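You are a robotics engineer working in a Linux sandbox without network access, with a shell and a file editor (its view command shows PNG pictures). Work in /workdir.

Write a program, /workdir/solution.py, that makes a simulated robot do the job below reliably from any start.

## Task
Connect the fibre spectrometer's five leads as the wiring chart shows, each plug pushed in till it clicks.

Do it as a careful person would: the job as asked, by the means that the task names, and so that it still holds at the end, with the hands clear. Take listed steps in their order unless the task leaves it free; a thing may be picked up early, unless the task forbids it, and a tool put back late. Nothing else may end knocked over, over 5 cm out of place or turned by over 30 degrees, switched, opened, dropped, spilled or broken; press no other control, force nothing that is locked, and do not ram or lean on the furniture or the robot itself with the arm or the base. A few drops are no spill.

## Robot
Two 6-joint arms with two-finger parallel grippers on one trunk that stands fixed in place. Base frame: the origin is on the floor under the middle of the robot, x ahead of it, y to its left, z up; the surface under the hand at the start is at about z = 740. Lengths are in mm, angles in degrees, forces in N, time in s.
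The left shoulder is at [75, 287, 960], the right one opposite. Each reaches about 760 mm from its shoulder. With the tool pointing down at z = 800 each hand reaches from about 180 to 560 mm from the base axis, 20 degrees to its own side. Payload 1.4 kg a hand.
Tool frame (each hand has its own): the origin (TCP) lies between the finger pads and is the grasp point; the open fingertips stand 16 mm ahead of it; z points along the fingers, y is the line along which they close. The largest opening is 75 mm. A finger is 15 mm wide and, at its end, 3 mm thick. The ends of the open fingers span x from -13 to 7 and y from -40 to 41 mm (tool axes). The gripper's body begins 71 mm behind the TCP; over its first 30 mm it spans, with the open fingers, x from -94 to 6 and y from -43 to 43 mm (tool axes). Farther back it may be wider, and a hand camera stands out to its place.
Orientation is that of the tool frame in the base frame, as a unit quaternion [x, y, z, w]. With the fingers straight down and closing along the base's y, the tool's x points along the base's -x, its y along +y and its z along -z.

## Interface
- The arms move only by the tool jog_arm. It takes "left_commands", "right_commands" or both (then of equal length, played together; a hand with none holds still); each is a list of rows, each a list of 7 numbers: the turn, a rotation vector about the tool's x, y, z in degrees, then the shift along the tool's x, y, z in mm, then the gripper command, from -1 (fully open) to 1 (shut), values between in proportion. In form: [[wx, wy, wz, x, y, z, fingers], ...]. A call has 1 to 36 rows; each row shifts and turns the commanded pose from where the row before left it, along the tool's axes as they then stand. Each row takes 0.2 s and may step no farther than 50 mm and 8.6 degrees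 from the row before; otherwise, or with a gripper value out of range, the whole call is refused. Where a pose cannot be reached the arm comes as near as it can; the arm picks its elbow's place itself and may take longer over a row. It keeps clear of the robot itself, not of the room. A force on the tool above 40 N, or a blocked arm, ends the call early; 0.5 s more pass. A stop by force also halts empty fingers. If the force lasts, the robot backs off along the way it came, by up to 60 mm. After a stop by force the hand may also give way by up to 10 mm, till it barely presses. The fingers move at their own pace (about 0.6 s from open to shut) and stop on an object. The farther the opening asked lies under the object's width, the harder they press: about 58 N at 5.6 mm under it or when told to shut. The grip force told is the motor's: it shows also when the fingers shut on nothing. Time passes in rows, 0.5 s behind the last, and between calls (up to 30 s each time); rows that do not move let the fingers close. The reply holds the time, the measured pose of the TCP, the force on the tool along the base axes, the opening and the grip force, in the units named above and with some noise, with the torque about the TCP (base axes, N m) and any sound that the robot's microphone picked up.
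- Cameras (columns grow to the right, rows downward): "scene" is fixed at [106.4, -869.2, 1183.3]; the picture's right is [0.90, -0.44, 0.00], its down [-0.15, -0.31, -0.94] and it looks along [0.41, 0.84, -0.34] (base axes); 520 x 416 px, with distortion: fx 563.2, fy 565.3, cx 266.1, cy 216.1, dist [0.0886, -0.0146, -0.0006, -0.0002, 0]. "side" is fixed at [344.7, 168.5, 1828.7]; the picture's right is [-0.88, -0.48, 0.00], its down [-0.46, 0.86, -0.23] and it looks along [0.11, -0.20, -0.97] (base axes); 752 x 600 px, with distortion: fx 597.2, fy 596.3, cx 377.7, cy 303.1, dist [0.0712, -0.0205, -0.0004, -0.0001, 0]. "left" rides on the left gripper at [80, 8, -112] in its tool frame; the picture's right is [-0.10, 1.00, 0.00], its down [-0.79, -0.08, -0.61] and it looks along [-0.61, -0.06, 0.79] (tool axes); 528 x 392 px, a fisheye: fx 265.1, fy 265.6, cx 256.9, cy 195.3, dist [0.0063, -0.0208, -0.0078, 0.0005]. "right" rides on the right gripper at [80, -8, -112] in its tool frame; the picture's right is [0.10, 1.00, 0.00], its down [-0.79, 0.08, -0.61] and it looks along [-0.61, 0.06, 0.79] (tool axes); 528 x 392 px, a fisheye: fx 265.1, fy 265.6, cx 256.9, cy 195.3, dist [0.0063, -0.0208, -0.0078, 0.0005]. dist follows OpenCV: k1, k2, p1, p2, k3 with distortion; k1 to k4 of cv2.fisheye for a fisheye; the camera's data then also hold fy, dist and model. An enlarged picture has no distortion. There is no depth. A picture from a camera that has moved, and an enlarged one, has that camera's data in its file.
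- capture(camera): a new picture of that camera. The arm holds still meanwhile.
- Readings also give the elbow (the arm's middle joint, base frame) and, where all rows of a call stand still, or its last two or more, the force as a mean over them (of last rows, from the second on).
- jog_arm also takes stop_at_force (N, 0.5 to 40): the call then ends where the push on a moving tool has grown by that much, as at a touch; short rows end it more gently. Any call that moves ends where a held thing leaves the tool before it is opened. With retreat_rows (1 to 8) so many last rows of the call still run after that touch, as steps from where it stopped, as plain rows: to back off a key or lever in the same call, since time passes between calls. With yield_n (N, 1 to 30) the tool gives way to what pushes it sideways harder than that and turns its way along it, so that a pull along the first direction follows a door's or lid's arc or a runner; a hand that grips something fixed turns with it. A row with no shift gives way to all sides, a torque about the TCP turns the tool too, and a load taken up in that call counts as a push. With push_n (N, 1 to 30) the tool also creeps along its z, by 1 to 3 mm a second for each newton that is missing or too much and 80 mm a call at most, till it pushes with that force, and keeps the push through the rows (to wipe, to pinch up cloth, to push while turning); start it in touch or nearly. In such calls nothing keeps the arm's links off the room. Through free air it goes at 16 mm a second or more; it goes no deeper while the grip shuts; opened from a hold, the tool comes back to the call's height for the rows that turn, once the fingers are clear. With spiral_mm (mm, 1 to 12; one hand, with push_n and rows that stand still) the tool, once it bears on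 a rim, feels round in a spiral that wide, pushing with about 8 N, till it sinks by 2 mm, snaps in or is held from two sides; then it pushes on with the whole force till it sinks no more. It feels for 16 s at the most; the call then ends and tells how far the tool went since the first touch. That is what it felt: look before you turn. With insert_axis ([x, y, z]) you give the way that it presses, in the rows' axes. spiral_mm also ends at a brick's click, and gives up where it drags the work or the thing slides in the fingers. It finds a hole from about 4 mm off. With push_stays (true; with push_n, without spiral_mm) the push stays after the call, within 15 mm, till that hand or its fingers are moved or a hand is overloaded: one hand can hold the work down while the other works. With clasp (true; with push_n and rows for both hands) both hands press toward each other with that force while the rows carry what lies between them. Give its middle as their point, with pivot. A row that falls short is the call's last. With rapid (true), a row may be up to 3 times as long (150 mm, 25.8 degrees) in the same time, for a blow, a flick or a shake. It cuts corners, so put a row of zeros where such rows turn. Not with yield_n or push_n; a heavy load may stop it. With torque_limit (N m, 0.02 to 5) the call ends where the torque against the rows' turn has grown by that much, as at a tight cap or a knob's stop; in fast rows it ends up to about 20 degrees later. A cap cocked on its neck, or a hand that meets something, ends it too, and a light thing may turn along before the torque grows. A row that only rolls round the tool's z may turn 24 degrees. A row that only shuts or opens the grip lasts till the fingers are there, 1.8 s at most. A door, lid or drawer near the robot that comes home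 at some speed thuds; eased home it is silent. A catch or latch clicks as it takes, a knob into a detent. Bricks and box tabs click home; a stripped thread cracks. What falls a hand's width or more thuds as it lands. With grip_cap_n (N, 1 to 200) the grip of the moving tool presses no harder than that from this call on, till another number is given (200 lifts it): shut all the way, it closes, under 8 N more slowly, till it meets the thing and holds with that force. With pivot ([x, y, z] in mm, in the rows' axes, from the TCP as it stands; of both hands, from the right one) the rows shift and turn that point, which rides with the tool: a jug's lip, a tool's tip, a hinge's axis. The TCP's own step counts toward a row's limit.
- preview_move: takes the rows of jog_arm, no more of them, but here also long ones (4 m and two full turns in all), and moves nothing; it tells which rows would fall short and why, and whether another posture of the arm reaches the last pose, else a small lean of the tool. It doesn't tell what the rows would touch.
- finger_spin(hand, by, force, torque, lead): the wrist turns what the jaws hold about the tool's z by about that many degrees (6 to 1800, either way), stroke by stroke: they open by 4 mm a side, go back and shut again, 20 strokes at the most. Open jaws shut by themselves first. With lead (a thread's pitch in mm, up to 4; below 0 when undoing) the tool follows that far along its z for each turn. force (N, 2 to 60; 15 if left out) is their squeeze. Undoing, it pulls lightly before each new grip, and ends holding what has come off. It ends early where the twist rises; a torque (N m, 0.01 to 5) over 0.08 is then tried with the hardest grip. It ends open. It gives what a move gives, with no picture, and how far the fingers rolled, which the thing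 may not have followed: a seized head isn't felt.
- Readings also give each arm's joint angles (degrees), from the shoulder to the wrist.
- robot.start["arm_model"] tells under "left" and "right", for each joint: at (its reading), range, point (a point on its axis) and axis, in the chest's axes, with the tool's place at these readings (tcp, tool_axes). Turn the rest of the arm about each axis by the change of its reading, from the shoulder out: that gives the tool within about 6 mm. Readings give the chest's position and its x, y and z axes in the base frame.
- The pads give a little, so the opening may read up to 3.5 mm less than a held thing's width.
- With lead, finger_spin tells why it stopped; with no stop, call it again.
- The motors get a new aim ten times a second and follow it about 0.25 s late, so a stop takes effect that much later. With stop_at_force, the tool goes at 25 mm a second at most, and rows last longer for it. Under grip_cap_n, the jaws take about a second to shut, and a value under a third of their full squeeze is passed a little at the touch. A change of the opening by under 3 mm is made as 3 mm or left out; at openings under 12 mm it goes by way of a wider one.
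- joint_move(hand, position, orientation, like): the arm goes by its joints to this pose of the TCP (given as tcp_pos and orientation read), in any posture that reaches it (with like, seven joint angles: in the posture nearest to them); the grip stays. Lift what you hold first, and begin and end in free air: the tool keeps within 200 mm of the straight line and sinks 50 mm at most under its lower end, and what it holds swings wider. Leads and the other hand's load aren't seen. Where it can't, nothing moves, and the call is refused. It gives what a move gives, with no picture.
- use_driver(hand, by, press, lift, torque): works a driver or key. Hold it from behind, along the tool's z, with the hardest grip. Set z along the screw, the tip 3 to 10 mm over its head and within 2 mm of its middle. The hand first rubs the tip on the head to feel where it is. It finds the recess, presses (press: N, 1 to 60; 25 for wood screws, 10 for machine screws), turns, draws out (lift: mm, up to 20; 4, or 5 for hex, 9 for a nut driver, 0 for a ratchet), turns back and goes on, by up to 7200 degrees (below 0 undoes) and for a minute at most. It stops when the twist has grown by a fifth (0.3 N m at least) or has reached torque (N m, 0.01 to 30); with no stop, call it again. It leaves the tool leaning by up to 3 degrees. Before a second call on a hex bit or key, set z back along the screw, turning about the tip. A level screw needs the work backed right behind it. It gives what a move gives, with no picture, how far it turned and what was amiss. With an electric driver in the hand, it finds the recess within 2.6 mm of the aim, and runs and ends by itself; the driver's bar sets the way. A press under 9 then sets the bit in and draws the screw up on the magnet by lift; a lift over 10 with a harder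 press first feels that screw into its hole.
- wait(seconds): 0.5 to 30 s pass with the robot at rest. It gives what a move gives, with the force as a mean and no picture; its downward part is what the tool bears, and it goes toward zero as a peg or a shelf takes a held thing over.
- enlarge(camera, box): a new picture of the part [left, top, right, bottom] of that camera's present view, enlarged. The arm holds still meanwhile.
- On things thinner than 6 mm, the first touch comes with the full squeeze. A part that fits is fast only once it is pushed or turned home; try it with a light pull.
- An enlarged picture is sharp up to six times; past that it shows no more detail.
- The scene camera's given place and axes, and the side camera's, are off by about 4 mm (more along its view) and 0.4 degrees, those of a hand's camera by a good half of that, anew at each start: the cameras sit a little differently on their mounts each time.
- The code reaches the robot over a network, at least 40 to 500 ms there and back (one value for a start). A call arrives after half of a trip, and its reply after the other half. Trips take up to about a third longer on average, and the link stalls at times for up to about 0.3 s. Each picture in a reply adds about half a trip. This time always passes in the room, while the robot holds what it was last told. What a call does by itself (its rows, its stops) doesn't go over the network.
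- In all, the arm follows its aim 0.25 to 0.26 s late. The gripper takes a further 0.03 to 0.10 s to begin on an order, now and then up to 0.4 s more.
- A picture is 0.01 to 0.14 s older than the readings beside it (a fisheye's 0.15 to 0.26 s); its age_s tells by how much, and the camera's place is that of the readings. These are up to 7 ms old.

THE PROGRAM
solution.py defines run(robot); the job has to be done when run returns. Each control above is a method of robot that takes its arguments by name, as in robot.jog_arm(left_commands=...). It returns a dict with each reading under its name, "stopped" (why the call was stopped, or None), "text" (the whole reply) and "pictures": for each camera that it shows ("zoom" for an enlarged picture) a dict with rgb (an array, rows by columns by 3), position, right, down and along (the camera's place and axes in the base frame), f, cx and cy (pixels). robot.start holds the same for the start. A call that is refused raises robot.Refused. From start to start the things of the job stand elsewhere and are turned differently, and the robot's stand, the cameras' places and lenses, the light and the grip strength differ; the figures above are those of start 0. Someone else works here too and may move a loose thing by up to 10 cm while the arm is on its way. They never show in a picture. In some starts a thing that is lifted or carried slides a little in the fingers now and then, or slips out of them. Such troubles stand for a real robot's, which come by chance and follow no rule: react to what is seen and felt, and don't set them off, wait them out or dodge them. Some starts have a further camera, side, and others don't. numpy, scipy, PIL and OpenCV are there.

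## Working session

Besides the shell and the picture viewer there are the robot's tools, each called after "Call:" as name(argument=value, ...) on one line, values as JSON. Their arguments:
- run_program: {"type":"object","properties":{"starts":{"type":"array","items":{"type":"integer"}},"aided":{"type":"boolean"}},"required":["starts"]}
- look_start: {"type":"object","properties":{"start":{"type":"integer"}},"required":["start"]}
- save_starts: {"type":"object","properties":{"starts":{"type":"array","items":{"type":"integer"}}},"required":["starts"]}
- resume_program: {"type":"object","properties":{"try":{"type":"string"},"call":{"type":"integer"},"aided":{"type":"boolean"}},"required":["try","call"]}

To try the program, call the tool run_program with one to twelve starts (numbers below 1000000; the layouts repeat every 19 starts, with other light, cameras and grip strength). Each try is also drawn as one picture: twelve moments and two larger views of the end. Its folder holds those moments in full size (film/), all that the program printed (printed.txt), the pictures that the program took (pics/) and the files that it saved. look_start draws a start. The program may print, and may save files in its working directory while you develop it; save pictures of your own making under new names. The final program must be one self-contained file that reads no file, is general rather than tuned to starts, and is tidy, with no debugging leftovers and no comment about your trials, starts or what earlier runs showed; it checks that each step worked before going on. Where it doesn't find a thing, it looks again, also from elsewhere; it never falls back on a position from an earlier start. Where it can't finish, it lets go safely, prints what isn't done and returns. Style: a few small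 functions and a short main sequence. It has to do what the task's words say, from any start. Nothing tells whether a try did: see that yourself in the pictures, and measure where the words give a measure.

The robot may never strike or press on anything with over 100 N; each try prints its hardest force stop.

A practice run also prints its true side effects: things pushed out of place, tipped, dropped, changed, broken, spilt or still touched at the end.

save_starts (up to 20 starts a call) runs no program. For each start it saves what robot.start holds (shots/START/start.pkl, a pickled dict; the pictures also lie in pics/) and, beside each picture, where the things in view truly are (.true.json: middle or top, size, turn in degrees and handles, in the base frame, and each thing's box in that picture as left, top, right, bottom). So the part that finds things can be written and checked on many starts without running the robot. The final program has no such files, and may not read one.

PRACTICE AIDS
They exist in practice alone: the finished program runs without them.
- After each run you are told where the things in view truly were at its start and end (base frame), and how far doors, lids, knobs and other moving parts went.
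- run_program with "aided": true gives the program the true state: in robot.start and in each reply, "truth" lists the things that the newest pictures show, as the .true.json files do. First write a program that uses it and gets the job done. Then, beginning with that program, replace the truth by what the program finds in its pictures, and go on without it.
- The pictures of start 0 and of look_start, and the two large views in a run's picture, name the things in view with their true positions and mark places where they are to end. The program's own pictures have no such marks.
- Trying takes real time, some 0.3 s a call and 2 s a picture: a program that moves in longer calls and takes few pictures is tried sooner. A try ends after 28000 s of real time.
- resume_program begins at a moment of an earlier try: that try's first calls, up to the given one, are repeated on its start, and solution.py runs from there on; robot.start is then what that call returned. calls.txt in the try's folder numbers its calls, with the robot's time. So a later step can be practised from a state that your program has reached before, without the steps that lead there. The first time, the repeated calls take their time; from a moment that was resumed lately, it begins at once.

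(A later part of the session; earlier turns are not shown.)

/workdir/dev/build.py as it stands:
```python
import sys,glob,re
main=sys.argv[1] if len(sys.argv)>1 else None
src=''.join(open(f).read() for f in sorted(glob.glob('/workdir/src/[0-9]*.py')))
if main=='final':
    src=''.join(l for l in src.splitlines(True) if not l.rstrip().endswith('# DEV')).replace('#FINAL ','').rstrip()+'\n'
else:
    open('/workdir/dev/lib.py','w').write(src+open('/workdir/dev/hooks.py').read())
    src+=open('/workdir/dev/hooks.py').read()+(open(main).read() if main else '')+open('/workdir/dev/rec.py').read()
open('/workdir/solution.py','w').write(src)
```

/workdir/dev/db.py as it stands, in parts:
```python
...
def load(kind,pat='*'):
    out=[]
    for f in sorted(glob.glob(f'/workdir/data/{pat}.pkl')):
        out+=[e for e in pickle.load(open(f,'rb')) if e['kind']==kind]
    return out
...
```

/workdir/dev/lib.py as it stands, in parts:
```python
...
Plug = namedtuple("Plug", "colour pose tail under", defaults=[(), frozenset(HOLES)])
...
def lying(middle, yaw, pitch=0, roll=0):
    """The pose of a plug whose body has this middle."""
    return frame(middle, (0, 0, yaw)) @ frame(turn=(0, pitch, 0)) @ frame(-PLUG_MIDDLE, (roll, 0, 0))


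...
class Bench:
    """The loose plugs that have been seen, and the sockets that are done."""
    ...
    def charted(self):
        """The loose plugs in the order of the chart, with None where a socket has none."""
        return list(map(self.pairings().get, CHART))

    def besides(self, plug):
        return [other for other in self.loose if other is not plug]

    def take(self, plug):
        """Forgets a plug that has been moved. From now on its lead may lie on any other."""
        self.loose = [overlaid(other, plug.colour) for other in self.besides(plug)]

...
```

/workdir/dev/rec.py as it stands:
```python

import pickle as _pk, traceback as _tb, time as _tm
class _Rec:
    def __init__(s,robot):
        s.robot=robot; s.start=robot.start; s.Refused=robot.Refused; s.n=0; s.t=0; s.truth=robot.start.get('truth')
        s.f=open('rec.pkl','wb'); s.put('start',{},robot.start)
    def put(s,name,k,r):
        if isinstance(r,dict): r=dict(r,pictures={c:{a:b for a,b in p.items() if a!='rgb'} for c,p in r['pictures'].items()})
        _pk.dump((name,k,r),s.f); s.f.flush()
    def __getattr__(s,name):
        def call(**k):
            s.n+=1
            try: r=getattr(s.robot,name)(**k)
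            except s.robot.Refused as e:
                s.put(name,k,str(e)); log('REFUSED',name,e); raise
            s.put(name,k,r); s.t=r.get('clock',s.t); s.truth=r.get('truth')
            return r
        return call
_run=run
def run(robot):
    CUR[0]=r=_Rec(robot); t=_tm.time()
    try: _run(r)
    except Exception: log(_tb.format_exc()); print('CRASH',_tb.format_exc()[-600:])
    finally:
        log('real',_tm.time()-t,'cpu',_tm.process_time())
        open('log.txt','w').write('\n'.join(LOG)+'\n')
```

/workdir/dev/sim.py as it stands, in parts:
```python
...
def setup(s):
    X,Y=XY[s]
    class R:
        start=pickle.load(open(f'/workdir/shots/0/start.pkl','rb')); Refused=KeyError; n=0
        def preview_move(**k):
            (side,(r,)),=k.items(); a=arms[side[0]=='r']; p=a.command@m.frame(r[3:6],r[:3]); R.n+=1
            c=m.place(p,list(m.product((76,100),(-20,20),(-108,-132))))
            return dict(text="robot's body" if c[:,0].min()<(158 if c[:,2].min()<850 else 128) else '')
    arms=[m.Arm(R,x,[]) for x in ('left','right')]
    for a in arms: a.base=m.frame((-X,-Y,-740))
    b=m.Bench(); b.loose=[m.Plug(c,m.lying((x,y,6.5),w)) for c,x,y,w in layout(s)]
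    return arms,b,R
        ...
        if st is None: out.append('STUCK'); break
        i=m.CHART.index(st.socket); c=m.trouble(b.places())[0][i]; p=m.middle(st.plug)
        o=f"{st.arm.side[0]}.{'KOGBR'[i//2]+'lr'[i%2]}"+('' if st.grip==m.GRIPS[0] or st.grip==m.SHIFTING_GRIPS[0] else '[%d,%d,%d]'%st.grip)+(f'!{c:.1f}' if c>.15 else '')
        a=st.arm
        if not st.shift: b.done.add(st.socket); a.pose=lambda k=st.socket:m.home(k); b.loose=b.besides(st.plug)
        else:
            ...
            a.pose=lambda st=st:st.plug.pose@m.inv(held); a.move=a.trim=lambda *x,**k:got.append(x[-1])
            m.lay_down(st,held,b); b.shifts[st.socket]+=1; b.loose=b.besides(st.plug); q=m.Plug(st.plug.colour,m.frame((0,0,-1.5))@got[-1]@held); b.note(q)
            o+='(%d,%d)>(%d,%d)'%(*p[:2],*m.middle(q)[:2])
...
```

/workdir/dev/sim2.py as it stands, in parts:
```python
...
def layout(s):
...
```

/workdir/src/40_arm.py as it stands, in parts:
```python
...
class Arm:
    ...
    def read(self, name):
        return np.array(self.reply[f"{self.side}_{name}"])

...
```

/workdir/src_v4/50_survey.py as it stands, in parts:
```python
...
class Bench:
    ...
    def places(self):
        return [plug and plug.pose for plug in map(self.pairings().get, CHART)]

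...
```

```bash
cd /workdir/dev; python3 build.py; python3 - <<'E'
s=open('sim.py').read()
s=s.replace("b=m.Bench(); b.loose=[m.Plug(c,m.lying((x,y,6.5),w)) for c,x,y,w in layout(s)]","b=m.Bench(); import glob; b.loose=[m.Plug(*p[:3],p[3]-{p[0]}) for p in pickle.load(open(sorted(glob.glob(f'/workdir/runs/02[45]_start{57+s}/loose.pkl'))[-1],'rb'))]")
s=s.replace("b.places()","b.charted()").replace("b.loose=b.besides(st.plug)","b.take(st.plug)").replace("got[-1]@held)","got[-1]@held,(),st.plug.under)")
open('sim.py','w').write(s)
E
(OMP_NUM_THREADS=1 python3 sim.py 0 1 2 3 4 5 6 7 8 9 > /tmp/a.txt &) ; OMP_NUM_THREADS=1 python3 sim.py 10 11 12 13 14 15 16 17 18 > /tmp/b.txt; sleep 30; cat /tmp/a.txt /tmp/b.txt
```

```text
0 r.Bl(-102,-283)>(-140,-324) r.Rl!0.3(-46,-420)>(-60,-455) r.Rr r.Gr l.Gl r.Bl r.Br r.Rl l.Kl l.Kr(-30,15)>(-60,75) l.Ol l.Kr l.Or!0.4 8 19
1 r.Bl(-79,-299)>(-100,-332) r.Gr l.Or l.Ol l.Gl l.Kr l.Kl r.Bl r.Br r.Rl r.Rr 5 4
2 r.Br!0.4(-73,-330)>(-140,-382) l.Ol(-33,91)>(-60,45) r.Gr(-70,-196)>(-80,-147) l.Gl r.Rr[40,0,0] r.Rl r.Br!0.2 l.Bl l.Gr l.Or l.Ol l.Kr l.Kl 13 10
3 r.Rl(-17,-448)>(-60,-449) r.Bl!0.3(-104,-305)>(-120,-335) r.Rr l.Gl r.Gr l.Or[34,0,0] l.Ol l.Kr l.Kl r.Bl r.Br r.Rl 24 8
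4 r.Rl r.Rr r.Br r.Bl(-12,-250)>(-60,-227) l.Ol l.Or r.Gr r.Bl l.Gl l.Kr l.Kl 2 3
5 r.Bl(-32,-311)>(-60,-358) l.Ol!0.5(-67,97)>(-100,128) r.Rr l.Gl l.Or l.Ol l.Kr l.Kl r.Gr r.Bl r.Br!0.4(-34,-408)>(-60,-381) r.Br r.Rl 5 18
6 l.Or(-132,-75)>(-120,-32) l.Bl(-81,-303)>(-120,-334) l.Gl l.Gr l.Or l.Ol l.Bl r.Br r.Rl r.Rr l.Kl[34,0,0] l.Kr[10,0,0]!0.2(-175,115)>(-120,85) l.Kr 217 11
7 r.Br[46,8,0](-8,-465)>(-60,-430) l.Gl(-107,-146)>(-140,-180) l.Ol l.Or r.Gr l.Gl r.Bl r.Br r.Rl r.Rr l.Kr l.Kl 10 7
8 r.Bl(-71,-287)>(-120,-326) l.Gl r.Gr l.Or!0.2 l.Ol[40,0,0] l.Kr l.Kl r.Bl r.Br r.Rl r.Rr 24 4
9 r.Br(-79,-377)>(-140,-366) l.Or(-71,-52)>(-120,-21) r.Gr(-73,-237)>(-60,-248) l.Gl r.Rr r.Rl!0.2 r.Br r.Bl r.Gr!0.3 l.Or l.Ol l.Kr l.Kl 10 18
10 l.Kr(-39,116)>(-60,125) r.Bl(-37,-267)>(-60,-236) r.Br r.Rl r.Rr l.Gl[46,8,20] r.Gr r.Bl!0.3 l.Or l.Ol l.Kr l.Kl 2 14
11 r.Rl r.Rr l.Kr l.Kl l.Or l.Ol l.Gl[34,4,0] r.Bl r.Gr[34,0,0] r.Br 48 1
12 l.Or(-96,-78)>(-140,-34) l.Gl l.Gr(-86,-238)>(-60,-268) l.Bl l.Gr r.Br r.Rl r.Rr l.Or l.Ol l.Kr l.Kl 6 9
13 r.Gr(-69,-176)>(-80,-157) r.Bl r.Br r.Rl r.Rr l.Gl r.Gr l.Or l.Ol l.Kr l.Kl 11 4
14 l.Bl(-59,-241)>(-60,-283) l.Gr(-86,-200)>(-120,-169) l.Or(-40,-82)>(-120,-36) l.Gl r.Rl r.Rr r.Br r.Bl r.Gr l.Or!0.2 l.Ol l.Kr l.Kl 23 11
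15 r.Bl(-29,-240)>(-60,-262) r.Br(-27,-335)>(-60,-385) r.Gr r.Bl!0.4 r.Br r.Rl r.Rr[40,0,0] l.Kl l.Kr l.Ol l.Gl[40,0,10] r.Or 51 13
16 r.Gr(-163,-310)>(-120,-324) l.Or l.Ol l.Kr[40,0,0] l.Kl l.Gl r.Bl r.Gr r.Br r.Rl r.Rr 14 5
17 r.Bl(-94,-309)>(-100,-337) r.Gr l.Gl r.Bl r.Br r.Rl r.Rr l.Or l.Ol l.Kr l.Kl 6 4
18 l.Gl!1.1(-117,-134)>(-60,-134) l.Ol[40,0,10] l.Kr l.Kl r.Rl r.Rr r.Br r.Gr r.Bl l.Gl l.Or!0.3 23 16
```

Call:
run_program(starts=[77,79,90,76,78,81,82,85,86,88,91,94])

```text
start 77: the program ran to its end; ended at 1937 s after 1189 calls; force stops 0; side effects: none; picture: runs/026_start77/film.png
truly, at the start (base frame, mm): power lead middle [393.0, 442.0, 743.0]; black plug middle [504.0, 504.0, 746.0], turned -83.0 degrees; black plug middle [516.0, 409.0, 746.0], turned -83.0 degrees; fibre lead middle [376.0, 132.0, 743.0]; orange plug middle [501.0, 166.0, 746.0], turned -96.0 degrees; orange plug middle [490.0, 71.0, 746.0], turned -96.0 degrees; shutter lead middle [280.0, 21.0, 742.0]; green plug middle [409.0, 20.0, 746.0], turned -112.0 degrees; green plug middle [373.0, -69.0, 747.0], turned -112.0 degrees; fibre lead middle [372.0, -108.0, 743.0]; blue plug middle [477.0, -65.0, 746.0], turned -77.0 degrees; blue plug middle [498.0, -158.0, 746.0], turned -77.0 degrees; data lead middle [384.0, -268.0, 743.0]; red plug middle [510.0, -253.0, 746.0], turned -106.0 degrees; red plug middle [484.0, -346.0, 746.0], turned -106.0 degrees
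truly, at the end (base frame, mm): power lead middle [425.0, 340.0, 758.0]; black plug middle [541.0, 395.0, 780.0], turned -90.0 degrees; black plug middle [541.0, 290.0, 780.0], turned -90.0 degrees; fibre lead middle [427.0, 163.0, 757.0]; orange plug middle [543.0, 235.0, 780.0], turned -90.0 degrees; orange plug middle [543.0, 85.0, 780.0], turned -90.0 degrees; shutter lead middle [439.0, 61.0, 755.0]; green plug middle [542.0, 180.0, 780.0], turned -89.0 degrees; green plug middle [542.0, -65.0, 780.0], turned -91.0 degrees; fibre lead middle [478.0, 5.0, 767.0]; blue plug middle [543.0, 31.0, 780.0], turned 20.0 degrees; blue plug middle [543.0, -120.0, 780.0], turned -90.0 degrees; data lead middle [450.0, -208.0, 757.0]; red plug middle [540.0, -175.0, 780.0], turned -90.0 degrees; red plug middle [540.0, -285.0, 780.0], turned -90.0 degrees
Trying again: the red plug sits askew in the fingers.
Trying again: the fingers did not close on the blue plug alone.
10 of 10 plugs are in.

start 79: the program ran to its end; ended at 1143 s after 1041 calls; force stops 1, the hardest at 94 N; side effects: none; picture: runs/026_start79/film.png
truly, at the start (base frame, mm): power lead middle [280.0, 371.0, 742.0]; black plug middle [375.0, 455.0, 746.0], turned -72.0 degrees; black plug middle [406.0, 364.0, 746.0], turned -73.0 degrees; fibre lead middle [257.0, 262.0, 741.0]; orange plug middle [387.0, 262.0, 746.0], turned -108.0 degrees; orange plug middle [350.0, 175.0, 746.0], turned -112.0 degrees; shutter lead middle [325.0, -3.0, 743.0]; green plug middle [412.0, 92.0, 746.0], turned -65.0 degrees; green plug middle [453.0, 5.0, 746.0], turned -65.0 degrees; fibre lead middle [324.0, -84.0, 743.0]; blue plug middle [453.0, -72.0, 747.0], turned -105.0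 degrees; blue plug middle [425.0, -164.0, 746.0], turned -106.0 degrees; data lead middle [412.0, -231.0, 743.0]; red plug middle [537.0, -214.0, 746.0], turned -105.0 degrees; red plug middle [513.0, -307.0, 746.0], turned -105.0 degrees
truly, at the end (base frame, mm): power lead middle [426.0, 336.0, 758.0]; black plug middle [541.0, 395.0, 780.0], turned -90.0 degrees; black plug middle [541.0, 290.0, 780.0], turned -90.0 degrees; fibre lead middle [427.0, 156.0, 758.0]; orange plug middle [543.0, 235.0, 780.0], turned -90.0 degrees; orange plug middle [543.0, 85.0, 780.0], turned -90.0 degrees; shutter lead middle [443.0, 51.0, 757.0]; green plug middle [542.0, 180.0, 780.0], turned -89.0 degrees; green plug middle [542.0, -65.0, 780.0], turned -90.0 degrees; fibre lead middle [441.0, -66.0, 755.0]; blue plug middle [543.0, 31.0, 780.0], turned -89.0 degrees; blue plug middle [543.0, -120.0, 780.0], turned -90.0 degrees; data lead middle [426.0, -235.0, 758.0]; red plug middle [540.0, -175.0, 780.0], turned -90.0 degrees; red plug middle [540.0, -285.0, 780.0], turned -90.0 degrees
Trying again: the left arm could not finish a move.
Trying again: the green plug has slipped.
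Trying again: the orange plug has slipped.
10 of 10 plugs are in.

start 90: the program ran to its end; ended at 1551 s after 1051 calls; force stops 0; side effects: none; picture: runs/026_start90/film.png
truly, at the start (base frame, mm): power lead middle [381.0, 499.0, 743.0]; black plug middle [508.0, 496.0, 746.0], turned -113.0 degrees; black plug middle [470.0, 408.0, 746.0], turned -113.0 degrees; fibre lead middle [351.0, 212.0, 743.0]; orange plug middle [475.0, 248.0, 746.0], turned -95.0 degrees; orange plug middle [466.0, 153.0, 746.0], turned -95.0 degrees; shutter lead middle [291.0, 33.0, 743.0]; green plug middle [383.0, 126.0, 746.0], turned -67.0 degrees; green plug middle [419.0, 35.0, 746.0], turned -66.0 degrees; fibre lead middle [337.0, -73.0, 743.0]; blue plug middle [446.0, -6.0, 746.0], turned -83.0 degrees; blue plug middle [464.0, -101.0, 746.0], turned -82.0 degrees; data lead middle [339.0, -237.0, 743.0]; red plug middle [458.0, -192.0, 746.0], turned -92.0 degrees; red plug middle [455.0, -288.0, 746.0], turned -92.0 degrees
truly, at the end (base frame, mm): power lead middle [375.0, 346.0, 758.0]; black plug middle [491.0, 395.0, 780.0], turned -90.0 degrees; black plug middle [491.0, 290.0, 780.0], turned -90.0 degrees; fibre lead middle [377.0, 163.0, 758.0]; orange plug middle [493.0, 235.0, 780.0], turned -90.0 degrees; orange plug middle [493.0, 85.0, 780.0], turned -90.0 degrees; shutter lead middle [394.0, 53.0, 755.0]; green plug middle [492.0, 180.0, 780.0], turned -89.0 degrees; green plug middle [492.0, -65.0, 780.0], turned -90.0 degrees; fibre lead middle [394.0, -64.0, 755.0]; blue plug middle [493.0, 31.0, 780.0], turned -90.0 degrees; blue plug middle [493.0, -120.0, 780.0], turned -90.0 degrees; data lead middle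 [376.0, -235.0, 758.0]; red plug middle [490.0, -175.0, 780.0], turned -90.0 degrees; red plug middle [490.0, -285.0, 780.0], turned -90.0 degrees
Trying again: the left arm could not finish a move.
10 of 10 plugs are in.

start 76: the program ran to its end; ended at 1411 s after 966 calls; force stops 0; side effects: none; picture: runs/026_start76/film.png
truly, at the start (base frame, mm): power lead middle [400.0, 178.0, 743.0]; black plug middle [508.0, 245.0, 746.0], turned -81.0 degrees; black plug middle [524.0, 150.0, 746.0], turned -81.0 degrees; fibre lead middle [280.0, 120.0, 742.0]; orange plug middle [400.0, 169.0, 747.0], turned -89.0 degrees; orange plug middle [400.0, 73.0, 746.0], turned -89.0 degrees; shutter lead middle [383.0, -42.0, 743.0]; green plug middle [498.0, 15.0, 746.0], turned -85.0 degrees; green plug middle [506.0, -80.0, 746.0], turned -85.0 degrees; fibre lead middle [361.0, -239.0, 743.0]; blue plug middle [454.0, -148.0, 746.0], turned -67.0 degrees; blue plug middle [490.0, -236.0, 747.0], turned -69.0 degrees; data lead middle [384.0, -312.0, 743.0]; red plug middle [507.0, -286.0, 746.0], turned -97.0 degrees; red plug middle [492.0, -380.0, 746.0], turned -99.0 degrees
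truly, at the end (base frame, mm): power lead middle [426.0, 243.0, 757.0]; black plug middle [541.0, 295.0, 780.0], turned -90.0 degrees; black plug middle [541.0, 190.0, 780.0], turned -90.0 degrees; fibre lead middle [427.0, 57.0, 759.0]; orange plug middle [543.0, 135.0, 780.0], turned -90.0 degrees; orange plug middle [543.0, -15.0, 780.0], turned -90.0 degrees; shutter lead middle [438.0, -44.0, 757.0]; green plug middle [542.0, 80.0, 780.0], turned -90.0 degrees; green plug middle [542.0, -165.0, 780.0], turned -91.0 degrees; fibre lead middle [431.0, -160.0, 755.0]; blue plug middle [543.0, -69.0, 780.0], turned -90.0 degrees; blue plug middle [543.0, -220.0, 780.0], turned -90.0 degrees; data lead middle [435.0, -309.0, 755.0]; red plug middle [540.0, -275.0, 780.0], turned -90.0 degrees; red plug middle [540.0, -385.0, 780.0], turned -91.0 degrees
Trying again: the black plug has slipped.
10 of 10 plugs are in.

start 78: the program ran to its end; ended at 1119 s after 915 calls; force stops 0; side effects: none; picture: runs/026_start78/film.png
truly, at the start (base frame, mm): power lead middle [310.0, 377.0, 743.0]; black plug middle [421.0, 439.0, 746.0], turned -83.0 degrees; black plug middle [433.0, 344.0, 746.0], turned -83.0 degrees; fibre lead middle [403.0, 276.0, 743.0]; orange plug middle [523.0, 326.0, 746.0], turned -89.0 degrees; orange plug middle [524.0, 230.0, 746.0], turned -89.0 degrees; shutter lead middle [366.0, 87.0, 743.0]; green plug middle [485.0, 135.0, 746.0], turned -90.0 degrees; green plug middle [485.0, 39.0, 746.0], turned -90.0 degrees; fibre lead middle [355.0, -83.0, 743.0]; blue plug middle [457.0, -3.0, 746.0], turned -74.0 degrees; blue plug middle [484.0, -96.0, 746.0], turned -74.0 degrees; data lead middle [270.0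, -105.0, 742.0]; red plug middle [397.0, -106.0, 746.0], turned -113.0 degrees; red plug middle [359.0, -194.0, 746.0], turned -113.0 degrees
truly, at the end (base frame, mm): power lead middle [426.0, 347.0, 759.0]; black plug middle [541.0, 395.0, 780.0], turned -90.0 degrees; black plug middle [541.0, 290.0, 780.0], turned -90.0 degrees; fibre lead middle [427.0, 157.0, 758.0]; orange plug middle [543.0, 235.0, 780.0], turned -90.0 degrees; orange plug middle [543.0, 85.0, 780.0], turned -90.0 degrees; shutter lead middle [437.0, 60.0, 758.0]; green plug middle [542.0, 180.0, 780.0], turned -90.0 degrees; green plug middle [542.0, -65.0, 780.0], turned -90.0 degrees; fibre lead middle [427.0, -48.0, 757.0]; blue plug middle [543.0, 31.0, 780.0], turned -90.0 degrees; blue plug middle [543.0, -120.0, 780.0], turned -90.0 degrees; data lead middle [426.0, -235.0, 758.0]; red plug middle [540.0, -175.0, 780.0], turned -90.0 degrees; red plug middle [540.0, -285.0, 780.0], turned -90.0 degrees
10 of 10 plugs are in.

start 81: the program ran to its end; ended at 1121 s after 859 calls; force stops 0; side effects: none; picture: runs/026_start81/film.png
truly, at the start (base frame, mm): power lead middle [286.0, 291.0, 742.0]; black plug middle [351.0, 400.0, 746.0], turned -53.0 degrees; black plug middle [409.0, 323.0, 746.0], turned -53.0 degrees; fibre lead middle [377.0, 286.0, 743.0]; orange plug middle [490.0, 333.0, 746.0], turned -84.0 degrees; orange plug middle [499.0, 237.0, 746.0], turned -84.0 degrees; shutter lead middle [377.0, 49.0, 743.0]; green plug middle [484.0, 122.0, 746.0], turned -78.0 degrees; green plug middle [504.0, 28.0, 746.0], turned -78.0 degrees; fibre lead middle [403.0, -123.0, 743.0]; blue plug middle [524.0, -78.0, 746.0], turned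 -91.0 degrees; blue plug middle [522.0, -174.0, 746.0], turned -91.0 degrees; data lead middle [353.0, -276.0, 743.0]; red plug middle [447.0, -191.0, 746.0], turned -70.0 degrees; red plug middle [480.0, -281.0, 746.0], turned -70.0 degrees
truly, at the end (base frame, mm): power lead middle [425.0, 347.0, 759.0]; black plug middle [541.0, 395.0, 780.0], turned -90.0 degrees; black plug middle [541.0, 290.0, 780.0], turned -90.0 degrees; fibre lead middle [429.0, 168.0, 758.0]; orange plug middle [543.0, 235.0, 780.0], turned -90.0 degrees; orange plug middle [543.0, 85.0, 780.0], turned -90.0 degrees; shutter lead middle [438.0, 60.0, 757.0]; green plug middle [542.0, 180.0, 780.0], turned -90.0 degrees; green plug middle [542.0, -65.0, 780.0], turned -90.0 degrees; fibre lead middle [427.0, -43.0, 758.0]; blue plug middle [543.0, 31.0, 780.0], turned -90.0 degrees; blue plug middle [543.0, -120.0, 780.0], turned -90.0 degrees; data lead middle [426.0, -226.0, 758.0]; red plug middle [540.0, -175.0, 780.0], turned -90.0 degrees; red plug middle [540.0, -285.0, 780.0], turned -90.0 degrees
10 of 10 plugs are in.

start 82: the program ran to its end; ended at 984 s after 933 calls; force stops 0; side effects: none; picture: runs/026_start82/film.png
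truly, at the start (base frame, mm): power lead middle [229.0, 479.0, 742.0]; black plug middle [356.0, 492.0, 746.0], turned -106.0 degrees; black plug middle [329.0, 400.0, 746.0], turned -106.0 degrees; fibre lead middle [257.0, 263.0, 743.0]; orange plug middle [379.0, 305.0, 746.0], turned -93.0 degrees; orange plug middle [374.0, 209.0, 746.0], turned -93.0 degrees; shutter lead middle [306.0, 62.0, 743.0]; green plug middle [405.0, 146.0, 746.0], turned -72.0 degrees; green plug middle [435.0, 54.0, 746.0], turned -72.0 degrees; fibre lead middle [329.0, -106.0, 743.0]; blue plug middle [425.0, -19.0, 746.0], turned -69.0 degrees; blue plug middle [459.0, -108.0, 746.0], turned -69.0 degrees; data lead middle [373.0, -348.0, 743.0]; red plug middle [452.0, -249.0, 746.0], turned -61.0 degrees; red plug middle [499.0, -333.0, 746.0], turned -61.0 degrees
truly, at the end (base frame, mm): power lead middle [375.0, 388.0, 758.0]; black plug middle [491.0, 445.0, 780.0], turned -90.0 degrees; black plug middle [490.0, 340.0, 780.0], turned -90.0 degrees; fibre lead middle [377.0, 207.0, 758.0]; orange plug middle [493.0, 285.0, 780.0], turned -90.0 degrees; orange plug middle [493.0, 135.0, 780.0], turned -90.0 degrees; shutter lead middle [388.0, 110.0, 757.0]; green plug middle [492.0, 230.0, 780.0], turned -90.0 degrees; green plug middle [492.0, -15.0, 780.0], turned -90.0 degrees; fibre lead middle [377.0, 8.0, 758.0]; blue plug middle [493.0, 81.0, 780.0], turned -90.0 degrees; blue plug middle [493.0, -70.0, 780.0], turned -90.0 degrees; data lead middle [376.0, -178.0, 757.0]; red plug middle [490.0, -125.0, 780.0], turned -90.0 degrees; red plug middle [490.0, -235.0, 780.0], turned -90.0 degrees
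Trying again: the black plug has slipped.
10 of 10 plugs are in.

start 85: the program ran to its end; ended at 977 s after 903 calls; force stops 0; side effects: none; picture: runs/026_start85/film.png
truly, at the start (base frame, mm): power lead middle [344.0, 453.0, 743.0]; black plug middle [472.0, 450.0, 746.0], turned -113.0 degrees; black plug middle [433.0, 362.0, 746.0], turned -113.0 degrees; fibre lead middle [357.0, 199.0, 743.0]; orange plug middle [461.0, 275.0, 746.0], turned -75.0 degrees; orange plug middle [485.0, 182.0, 746.0], turned -75.0 degrees; shutter lead middle [370.0, 63.0, 743.0]; green plug middle [495.0, 92.0, 746.0], turned -99.0 degrees; green plug middle [480.0, -2.0, 746.0], turned -99.0 degrees; fibre lead middle [351.0, -114.0, 743.0]; blue plug middle [462.0, -47.0, 746.0], turned -81.0 degrees; blue plug middle [477.0, -142.0, 746.0], turned -81.0 degrees; data lead middle [267.0, -142.0, 741.0]; red plug middle [381.0, -85.0, 747.0], turned -86.0 degrees; red plug middle [388.0, -181.0, 746.0], turned -86.0 degrees
truly, at the end (base frame, mm): power lead middle [425.0, 339.0, 759.0]; black plug middle [541.0, 395.0, 780.0], turned -90.0 degrees; black plug middle [541.0, 290.0, 780.0], turned -90.0 degrees; fibre lead middle [427.0, 157.0, 758.0]; orange plug middle [543.0, 235.0, 780.0], turned -90.0 degrees; orange plug middle [543.0, 85.0, 780.0], turned -90.0 degrees; shutter lead middle [438.0, 56.0, 756.0]; green plug middle [542.0, 180.0, 780.0], turned -90.0 degrees; green plug middle [542.0, -65.0, 780.0], turned -90.0 degrees; fibre lead middle [427.0, -45.0, 758.0]; blue plug middle [543.0, 31.0, 780.0], turned -90.0 degrees; blue plug middle [543.0, -120.0, 780.0], turned -90.0 degrees; data lead middle [426.0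, -235.0, 758.0]; red plug middle [540.0, -175.0, 780.0], turned -90.0 degrees; red plug middle [540.0, -285.0, 780.0], turned -90.0 degrees
10 of 10 plugs are in.

start 86: the program ran to its end; ended at 892 s after 805 calls; force stops 0; side effects: none; picture: runs/026_start86/film.png
truly, at the start (base frame, mm): power lead middle [395.0, 266.0, 743.0]; black plug middle [458.0, 376.0, 746.0], turned -52.0 degrees; black plug middle [517.0, 301.0, 746.0], turned -52.0 degrees; fibre lead middle [341.0, 192.0, 743.0]; orange plug middle [443.0, 271.0, 746.0], turned -74.0 degrees; orange plug middle [469.0, 179.0, 746.0], turned -74.0 degrees; shutter lead middle [420.0, 80.0, 743.0]; green plug middle [549.0, 84.0, 746.0], turned -110.0 degrees; green plug middle [517.0, -6.0, 746.0], turned -110.0 degrees; fibre lead middle [393.0, -53.0, 743.0]; blue plug middle [519.0, -83.0, 746.0], turned -125.0 degrees; blue plug middle [464.0, -162.0, 746.0], turned -125.0 degrees; data lead middle [312.0, -291.0, 743.0]; red plug middle [424.0, -232.0, 746.0], turned -84.0 degrees; red plug middle [433.0, -327.0, 746.0], turned -84.0 degrees
truly, at the end (base frame, mm): power lead middle [433.0, 262.0, 758.0]; black plug middle [541.0, 345.0, 780.0], turned -90.0 degrees; black plug middle [541.0, 240.0, 780.0], turned -90.0 degrees; fibre lead middle [429.0, 121.0, 756.0]; orange plug middle [543.0, 185.0, 780.0], turned -90.0 degrees; orange plug middle [543.0, 35.0, 780.0], turned -90.0 degrees; shutter lead middle [438.0, 7.0, 757.0]; green plug middle [542.0, 130.0, 780.0], turned -90.0 degrees; green plug middle [542.0, -115.0, 780.0], turned -91.0 degrees; fibre lead middle [429.0, -103.0, 756.0]; blue plug middle [543.0, -19.0, 780.0], turned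 -90.0 degrees; blue plug middle [543.0, -170.0, 780.0], turned -90.0 degrees; data lead middle [426.0, -275.0, 758.0]; red plug middle [540.0, -225.0, 780.0], turned -90.0 degrees; red plug middle [540.0, -335.0, 780.0], turned -90.0 degrees
10 of 10 plugs are in.

start 88: the program ran to its end; ended at 753 s after 670 calls; force stops 0; side effects: none; picture: runs/026_start88/film.png
truly, at the start (base frame, mm): power lead middle [331.0, 383.0, 743.0]; black plug middle [419.0, 473.0, 746.0], turned -64.0 degrees; black plug middle [459.0, 386.0, 746.0], turned -70.0 degrees; fibre lead middle [358.0, 285.0, 743.0]; orange plug middle [486.0, 297.0, 746.0], turned -101.0 degrees; orange plug middle [460.0, 206.0, 746.0], turned -106.0 degrees; shutter lead middle [351.0, 99.0, 743.0]; green plug middle [473.0, 142.0, 746.0], turned -92.0 degrees; green plug middle [469.0, 46.0, 746.0], turned -92.0 degrees; fibre lead middle [350.0, -39.0, 743.0]; blue plug middle [479.0, -45.0, 746.0], turned -114.0 degrees; blue plug middle [440.0, -132.0, 746.0], turned -114.0 degrees; data lead middle [404.0, -229.0, 743.0]; red plug middle [529.0, -210.0, 746.0], turned -103.0 degrees; red plug middle [507.0, -303.0, 746.0], turned -103.0 degrees
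truly, at the end (base frame, mm): power lead middle [433.0, 362.0, 758.0]; black plug middle [540.0, 445.0, 781.0], turned -89.0 degrees; black plug middle [541.0, 340.0, 780.0], turned -90.0 degrees; fibre lead middle [430.0, 222.0, 756.0]; orange plug middle [543.0, 285.0, 780.0], turned -90.0 degrees; orange plug middle [543.0, 135.0, 780.0], turned -90.0 degrees; shutter lead middle [438.0, 110.0, 757.0]; green plug middle [542.0, 230.0, 780.0], turned -89.0 degrees; green plug middle [542.0, -15.0, 780.0], turned -90.0 degrees; fibre lead middle [427.0, 9.0, 758.0]; blue plug middle [543.0, 81.0, 780.0], turned -90.0 degrees; blue plug middle [543.0, -70.0, 780.0], turned -90.0 degrees; data lead middle [426.0, -176.0, 758.0]; red plug middle [540.0, -125.0, 780.0], turned -90.0 degrees; red plug middle [540.0, -235.0, 780.0], turned -90.0 degrees
10 of 10 plugs are in.

start 91: the program ran to its end; ended at 1115 s after 1334 calls; force stops 0; side effects: none; picture: runs/026_start91/film.png
truly, at the start (base frame, mm): power lead middle [294.0, 145.0, 743.0]; black plug middle [414.0, 187.0, 746.0], turned -93.0 degrees; black plug middle [409.0, 92.0, 746.0], turned -93.0 degrees; fibre lead middle [286.0, -31.0, 743.0]; orange plug middle [385.0, 52.0, 746.0], turned -72.0 degrees; orange plug middle [415.0, -40.0, 746.0], turned -72.0 degrees; shutter lead middle [258.0, -105.0, 744.0]; green plug middle [345.0, -14.0, 746.0], turned -65.0 degrees; green plug middle [389.0, -98.0, 746.0], turned -66.0 degrees; fibre lead middle [308.0, -200.0, 743.0]; blue plug middle [427.0, -155.0, 746.0], turned -88.0 degrees; blue plug middle [429.0, -251.0, 746.0], turned -89.0 degrees; data lead middle [265.0, -386.0, 743.0]; red plug middle [392.0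, -375.0, 746.0], turned -107.0 degrees; red plug middle [363.0, -467.0, 746.0], turned -107.0 degrees; wiring chart middle [726.0, -136.0, 916.0], turned -91.0 degrees
truly, at the end (base frame, mm): power lead middle [325.0, 196.0, 758.0]; black plug middle [441.0, 245.0, 780.0], turned -90.0 degrees; black plug middle [441.0, 140.0, 780.0], turned -90.0 degrees; fibre lead middle [328.0, 8.0, 755.0]; orange plug middle [443.0, 85.0, 780.0], turned -90.0 degrees; orange plug middle [443.0, -65.0, 780.0], turned -90.0 degrees; shutter lead middle [338.0, -95.0, 757.0]; green plug middle [442.0, 30.0, 780.0], turned -90.0 degrees; green plug middle [442.0, -215.0, 780.0], turned -90.0 degrees; fibre lead middle [327.0, -194.0, 758.0]; blue plug middle [442.0, -119.0, 780.0], turned -90.0 degrees; blue plug middle [443.0, -270.0, 780.0], turned -90.0 degrees; data lead middle [326.0, -376.0, 758.0]; red plug middle [440.0, -325.0, 780.0], turned -90.0 degrees; red plug middle [440.0, -435.0, 780.0], turned -90.0 degrees
Trying again: the green plug sits askew in the fingers.
10 of 10 plugs are in.

start 94: the program ran to its end; ended at 1025 s after 923 calls; force stops 0; side effects: none; picture: runs/026_start94/film.png
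truly, at the start (base frame, mm): power lead middle [308.0, 297.0, 743.0]; black plug middle [418.0, 360.0, 746.0], turned -82.0 degrees; black plug middle [431.0, 265.0, 746.0], turned -82.0 degrees; fibre lead middle [255.0, 79.0, 742.0]; orange plug middle [362.0, 151.0, 746.0], turned -78.0 degrees; orange plug middle [382.0, 57.0, 746.0], turned -78.0 degrees; shutter lead middle [310.0, 0.0, 743.0]; green plug middle [439.0, 0.0, 746.0], turned -112.0 degrees; green plug middle [403.0, -89.0, 746.0], turned -112.0 degrees; fibre lead middle [364.0, -91.0, 743.0]; blue plug middle [488.0, -53.0, 746.0], turned -95.0 degrees; blue plug middle [480.0, -149.0, 746.0], turned -95.0 degrees; data lead middle [337.0, -420.0, 743.0]; red plug middle [434.0, -338.0, 746.0], turned -72.0 degrees; red plug middle [463.0, -429.0, 746.0], turned -72.0 degrees
truly, at the end (base frame, mm): power lead middle [426.0, 238.0, 759.0]; black plug middle [541.0, 295.0, 780.0], turned -90.0 degrees; black plug middle [541.0, 190.0, 780.0], turned -90.0 degrees; fibre lead middle [427.0, 63.0, 758.0]; orange plug middle [543.0, 135.0, 780.0], turned -90.0 degrees; orange plug middle [543.0, -15.0, 780.0], turned -90.0 degrees; shutter lead middle [437.0, -45.0, 758.0]; green plug middle [542.0, 80.0, 781.0], turned -90.0 degrees; green plug middle [542.0, -165.0, 780.0], turned -90.0 degrees; fibre lead middle [428.0, -149.0, 756.0]; blue plug middle [543.0, -69.0, 780.0], turned -90.0 degrees; blue plug middle [543.0, -220.0, 780.0], turned -90.0 degrees; data lead middle [426.0, -326.0, 758.0]; red plug middle [540.0, -275.0, 780.0], turned -90.0 degrees; red plug middle [540.0, -385.0, 780.0], turned -90.0 degrees
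10 of 10 plugs are in.
```

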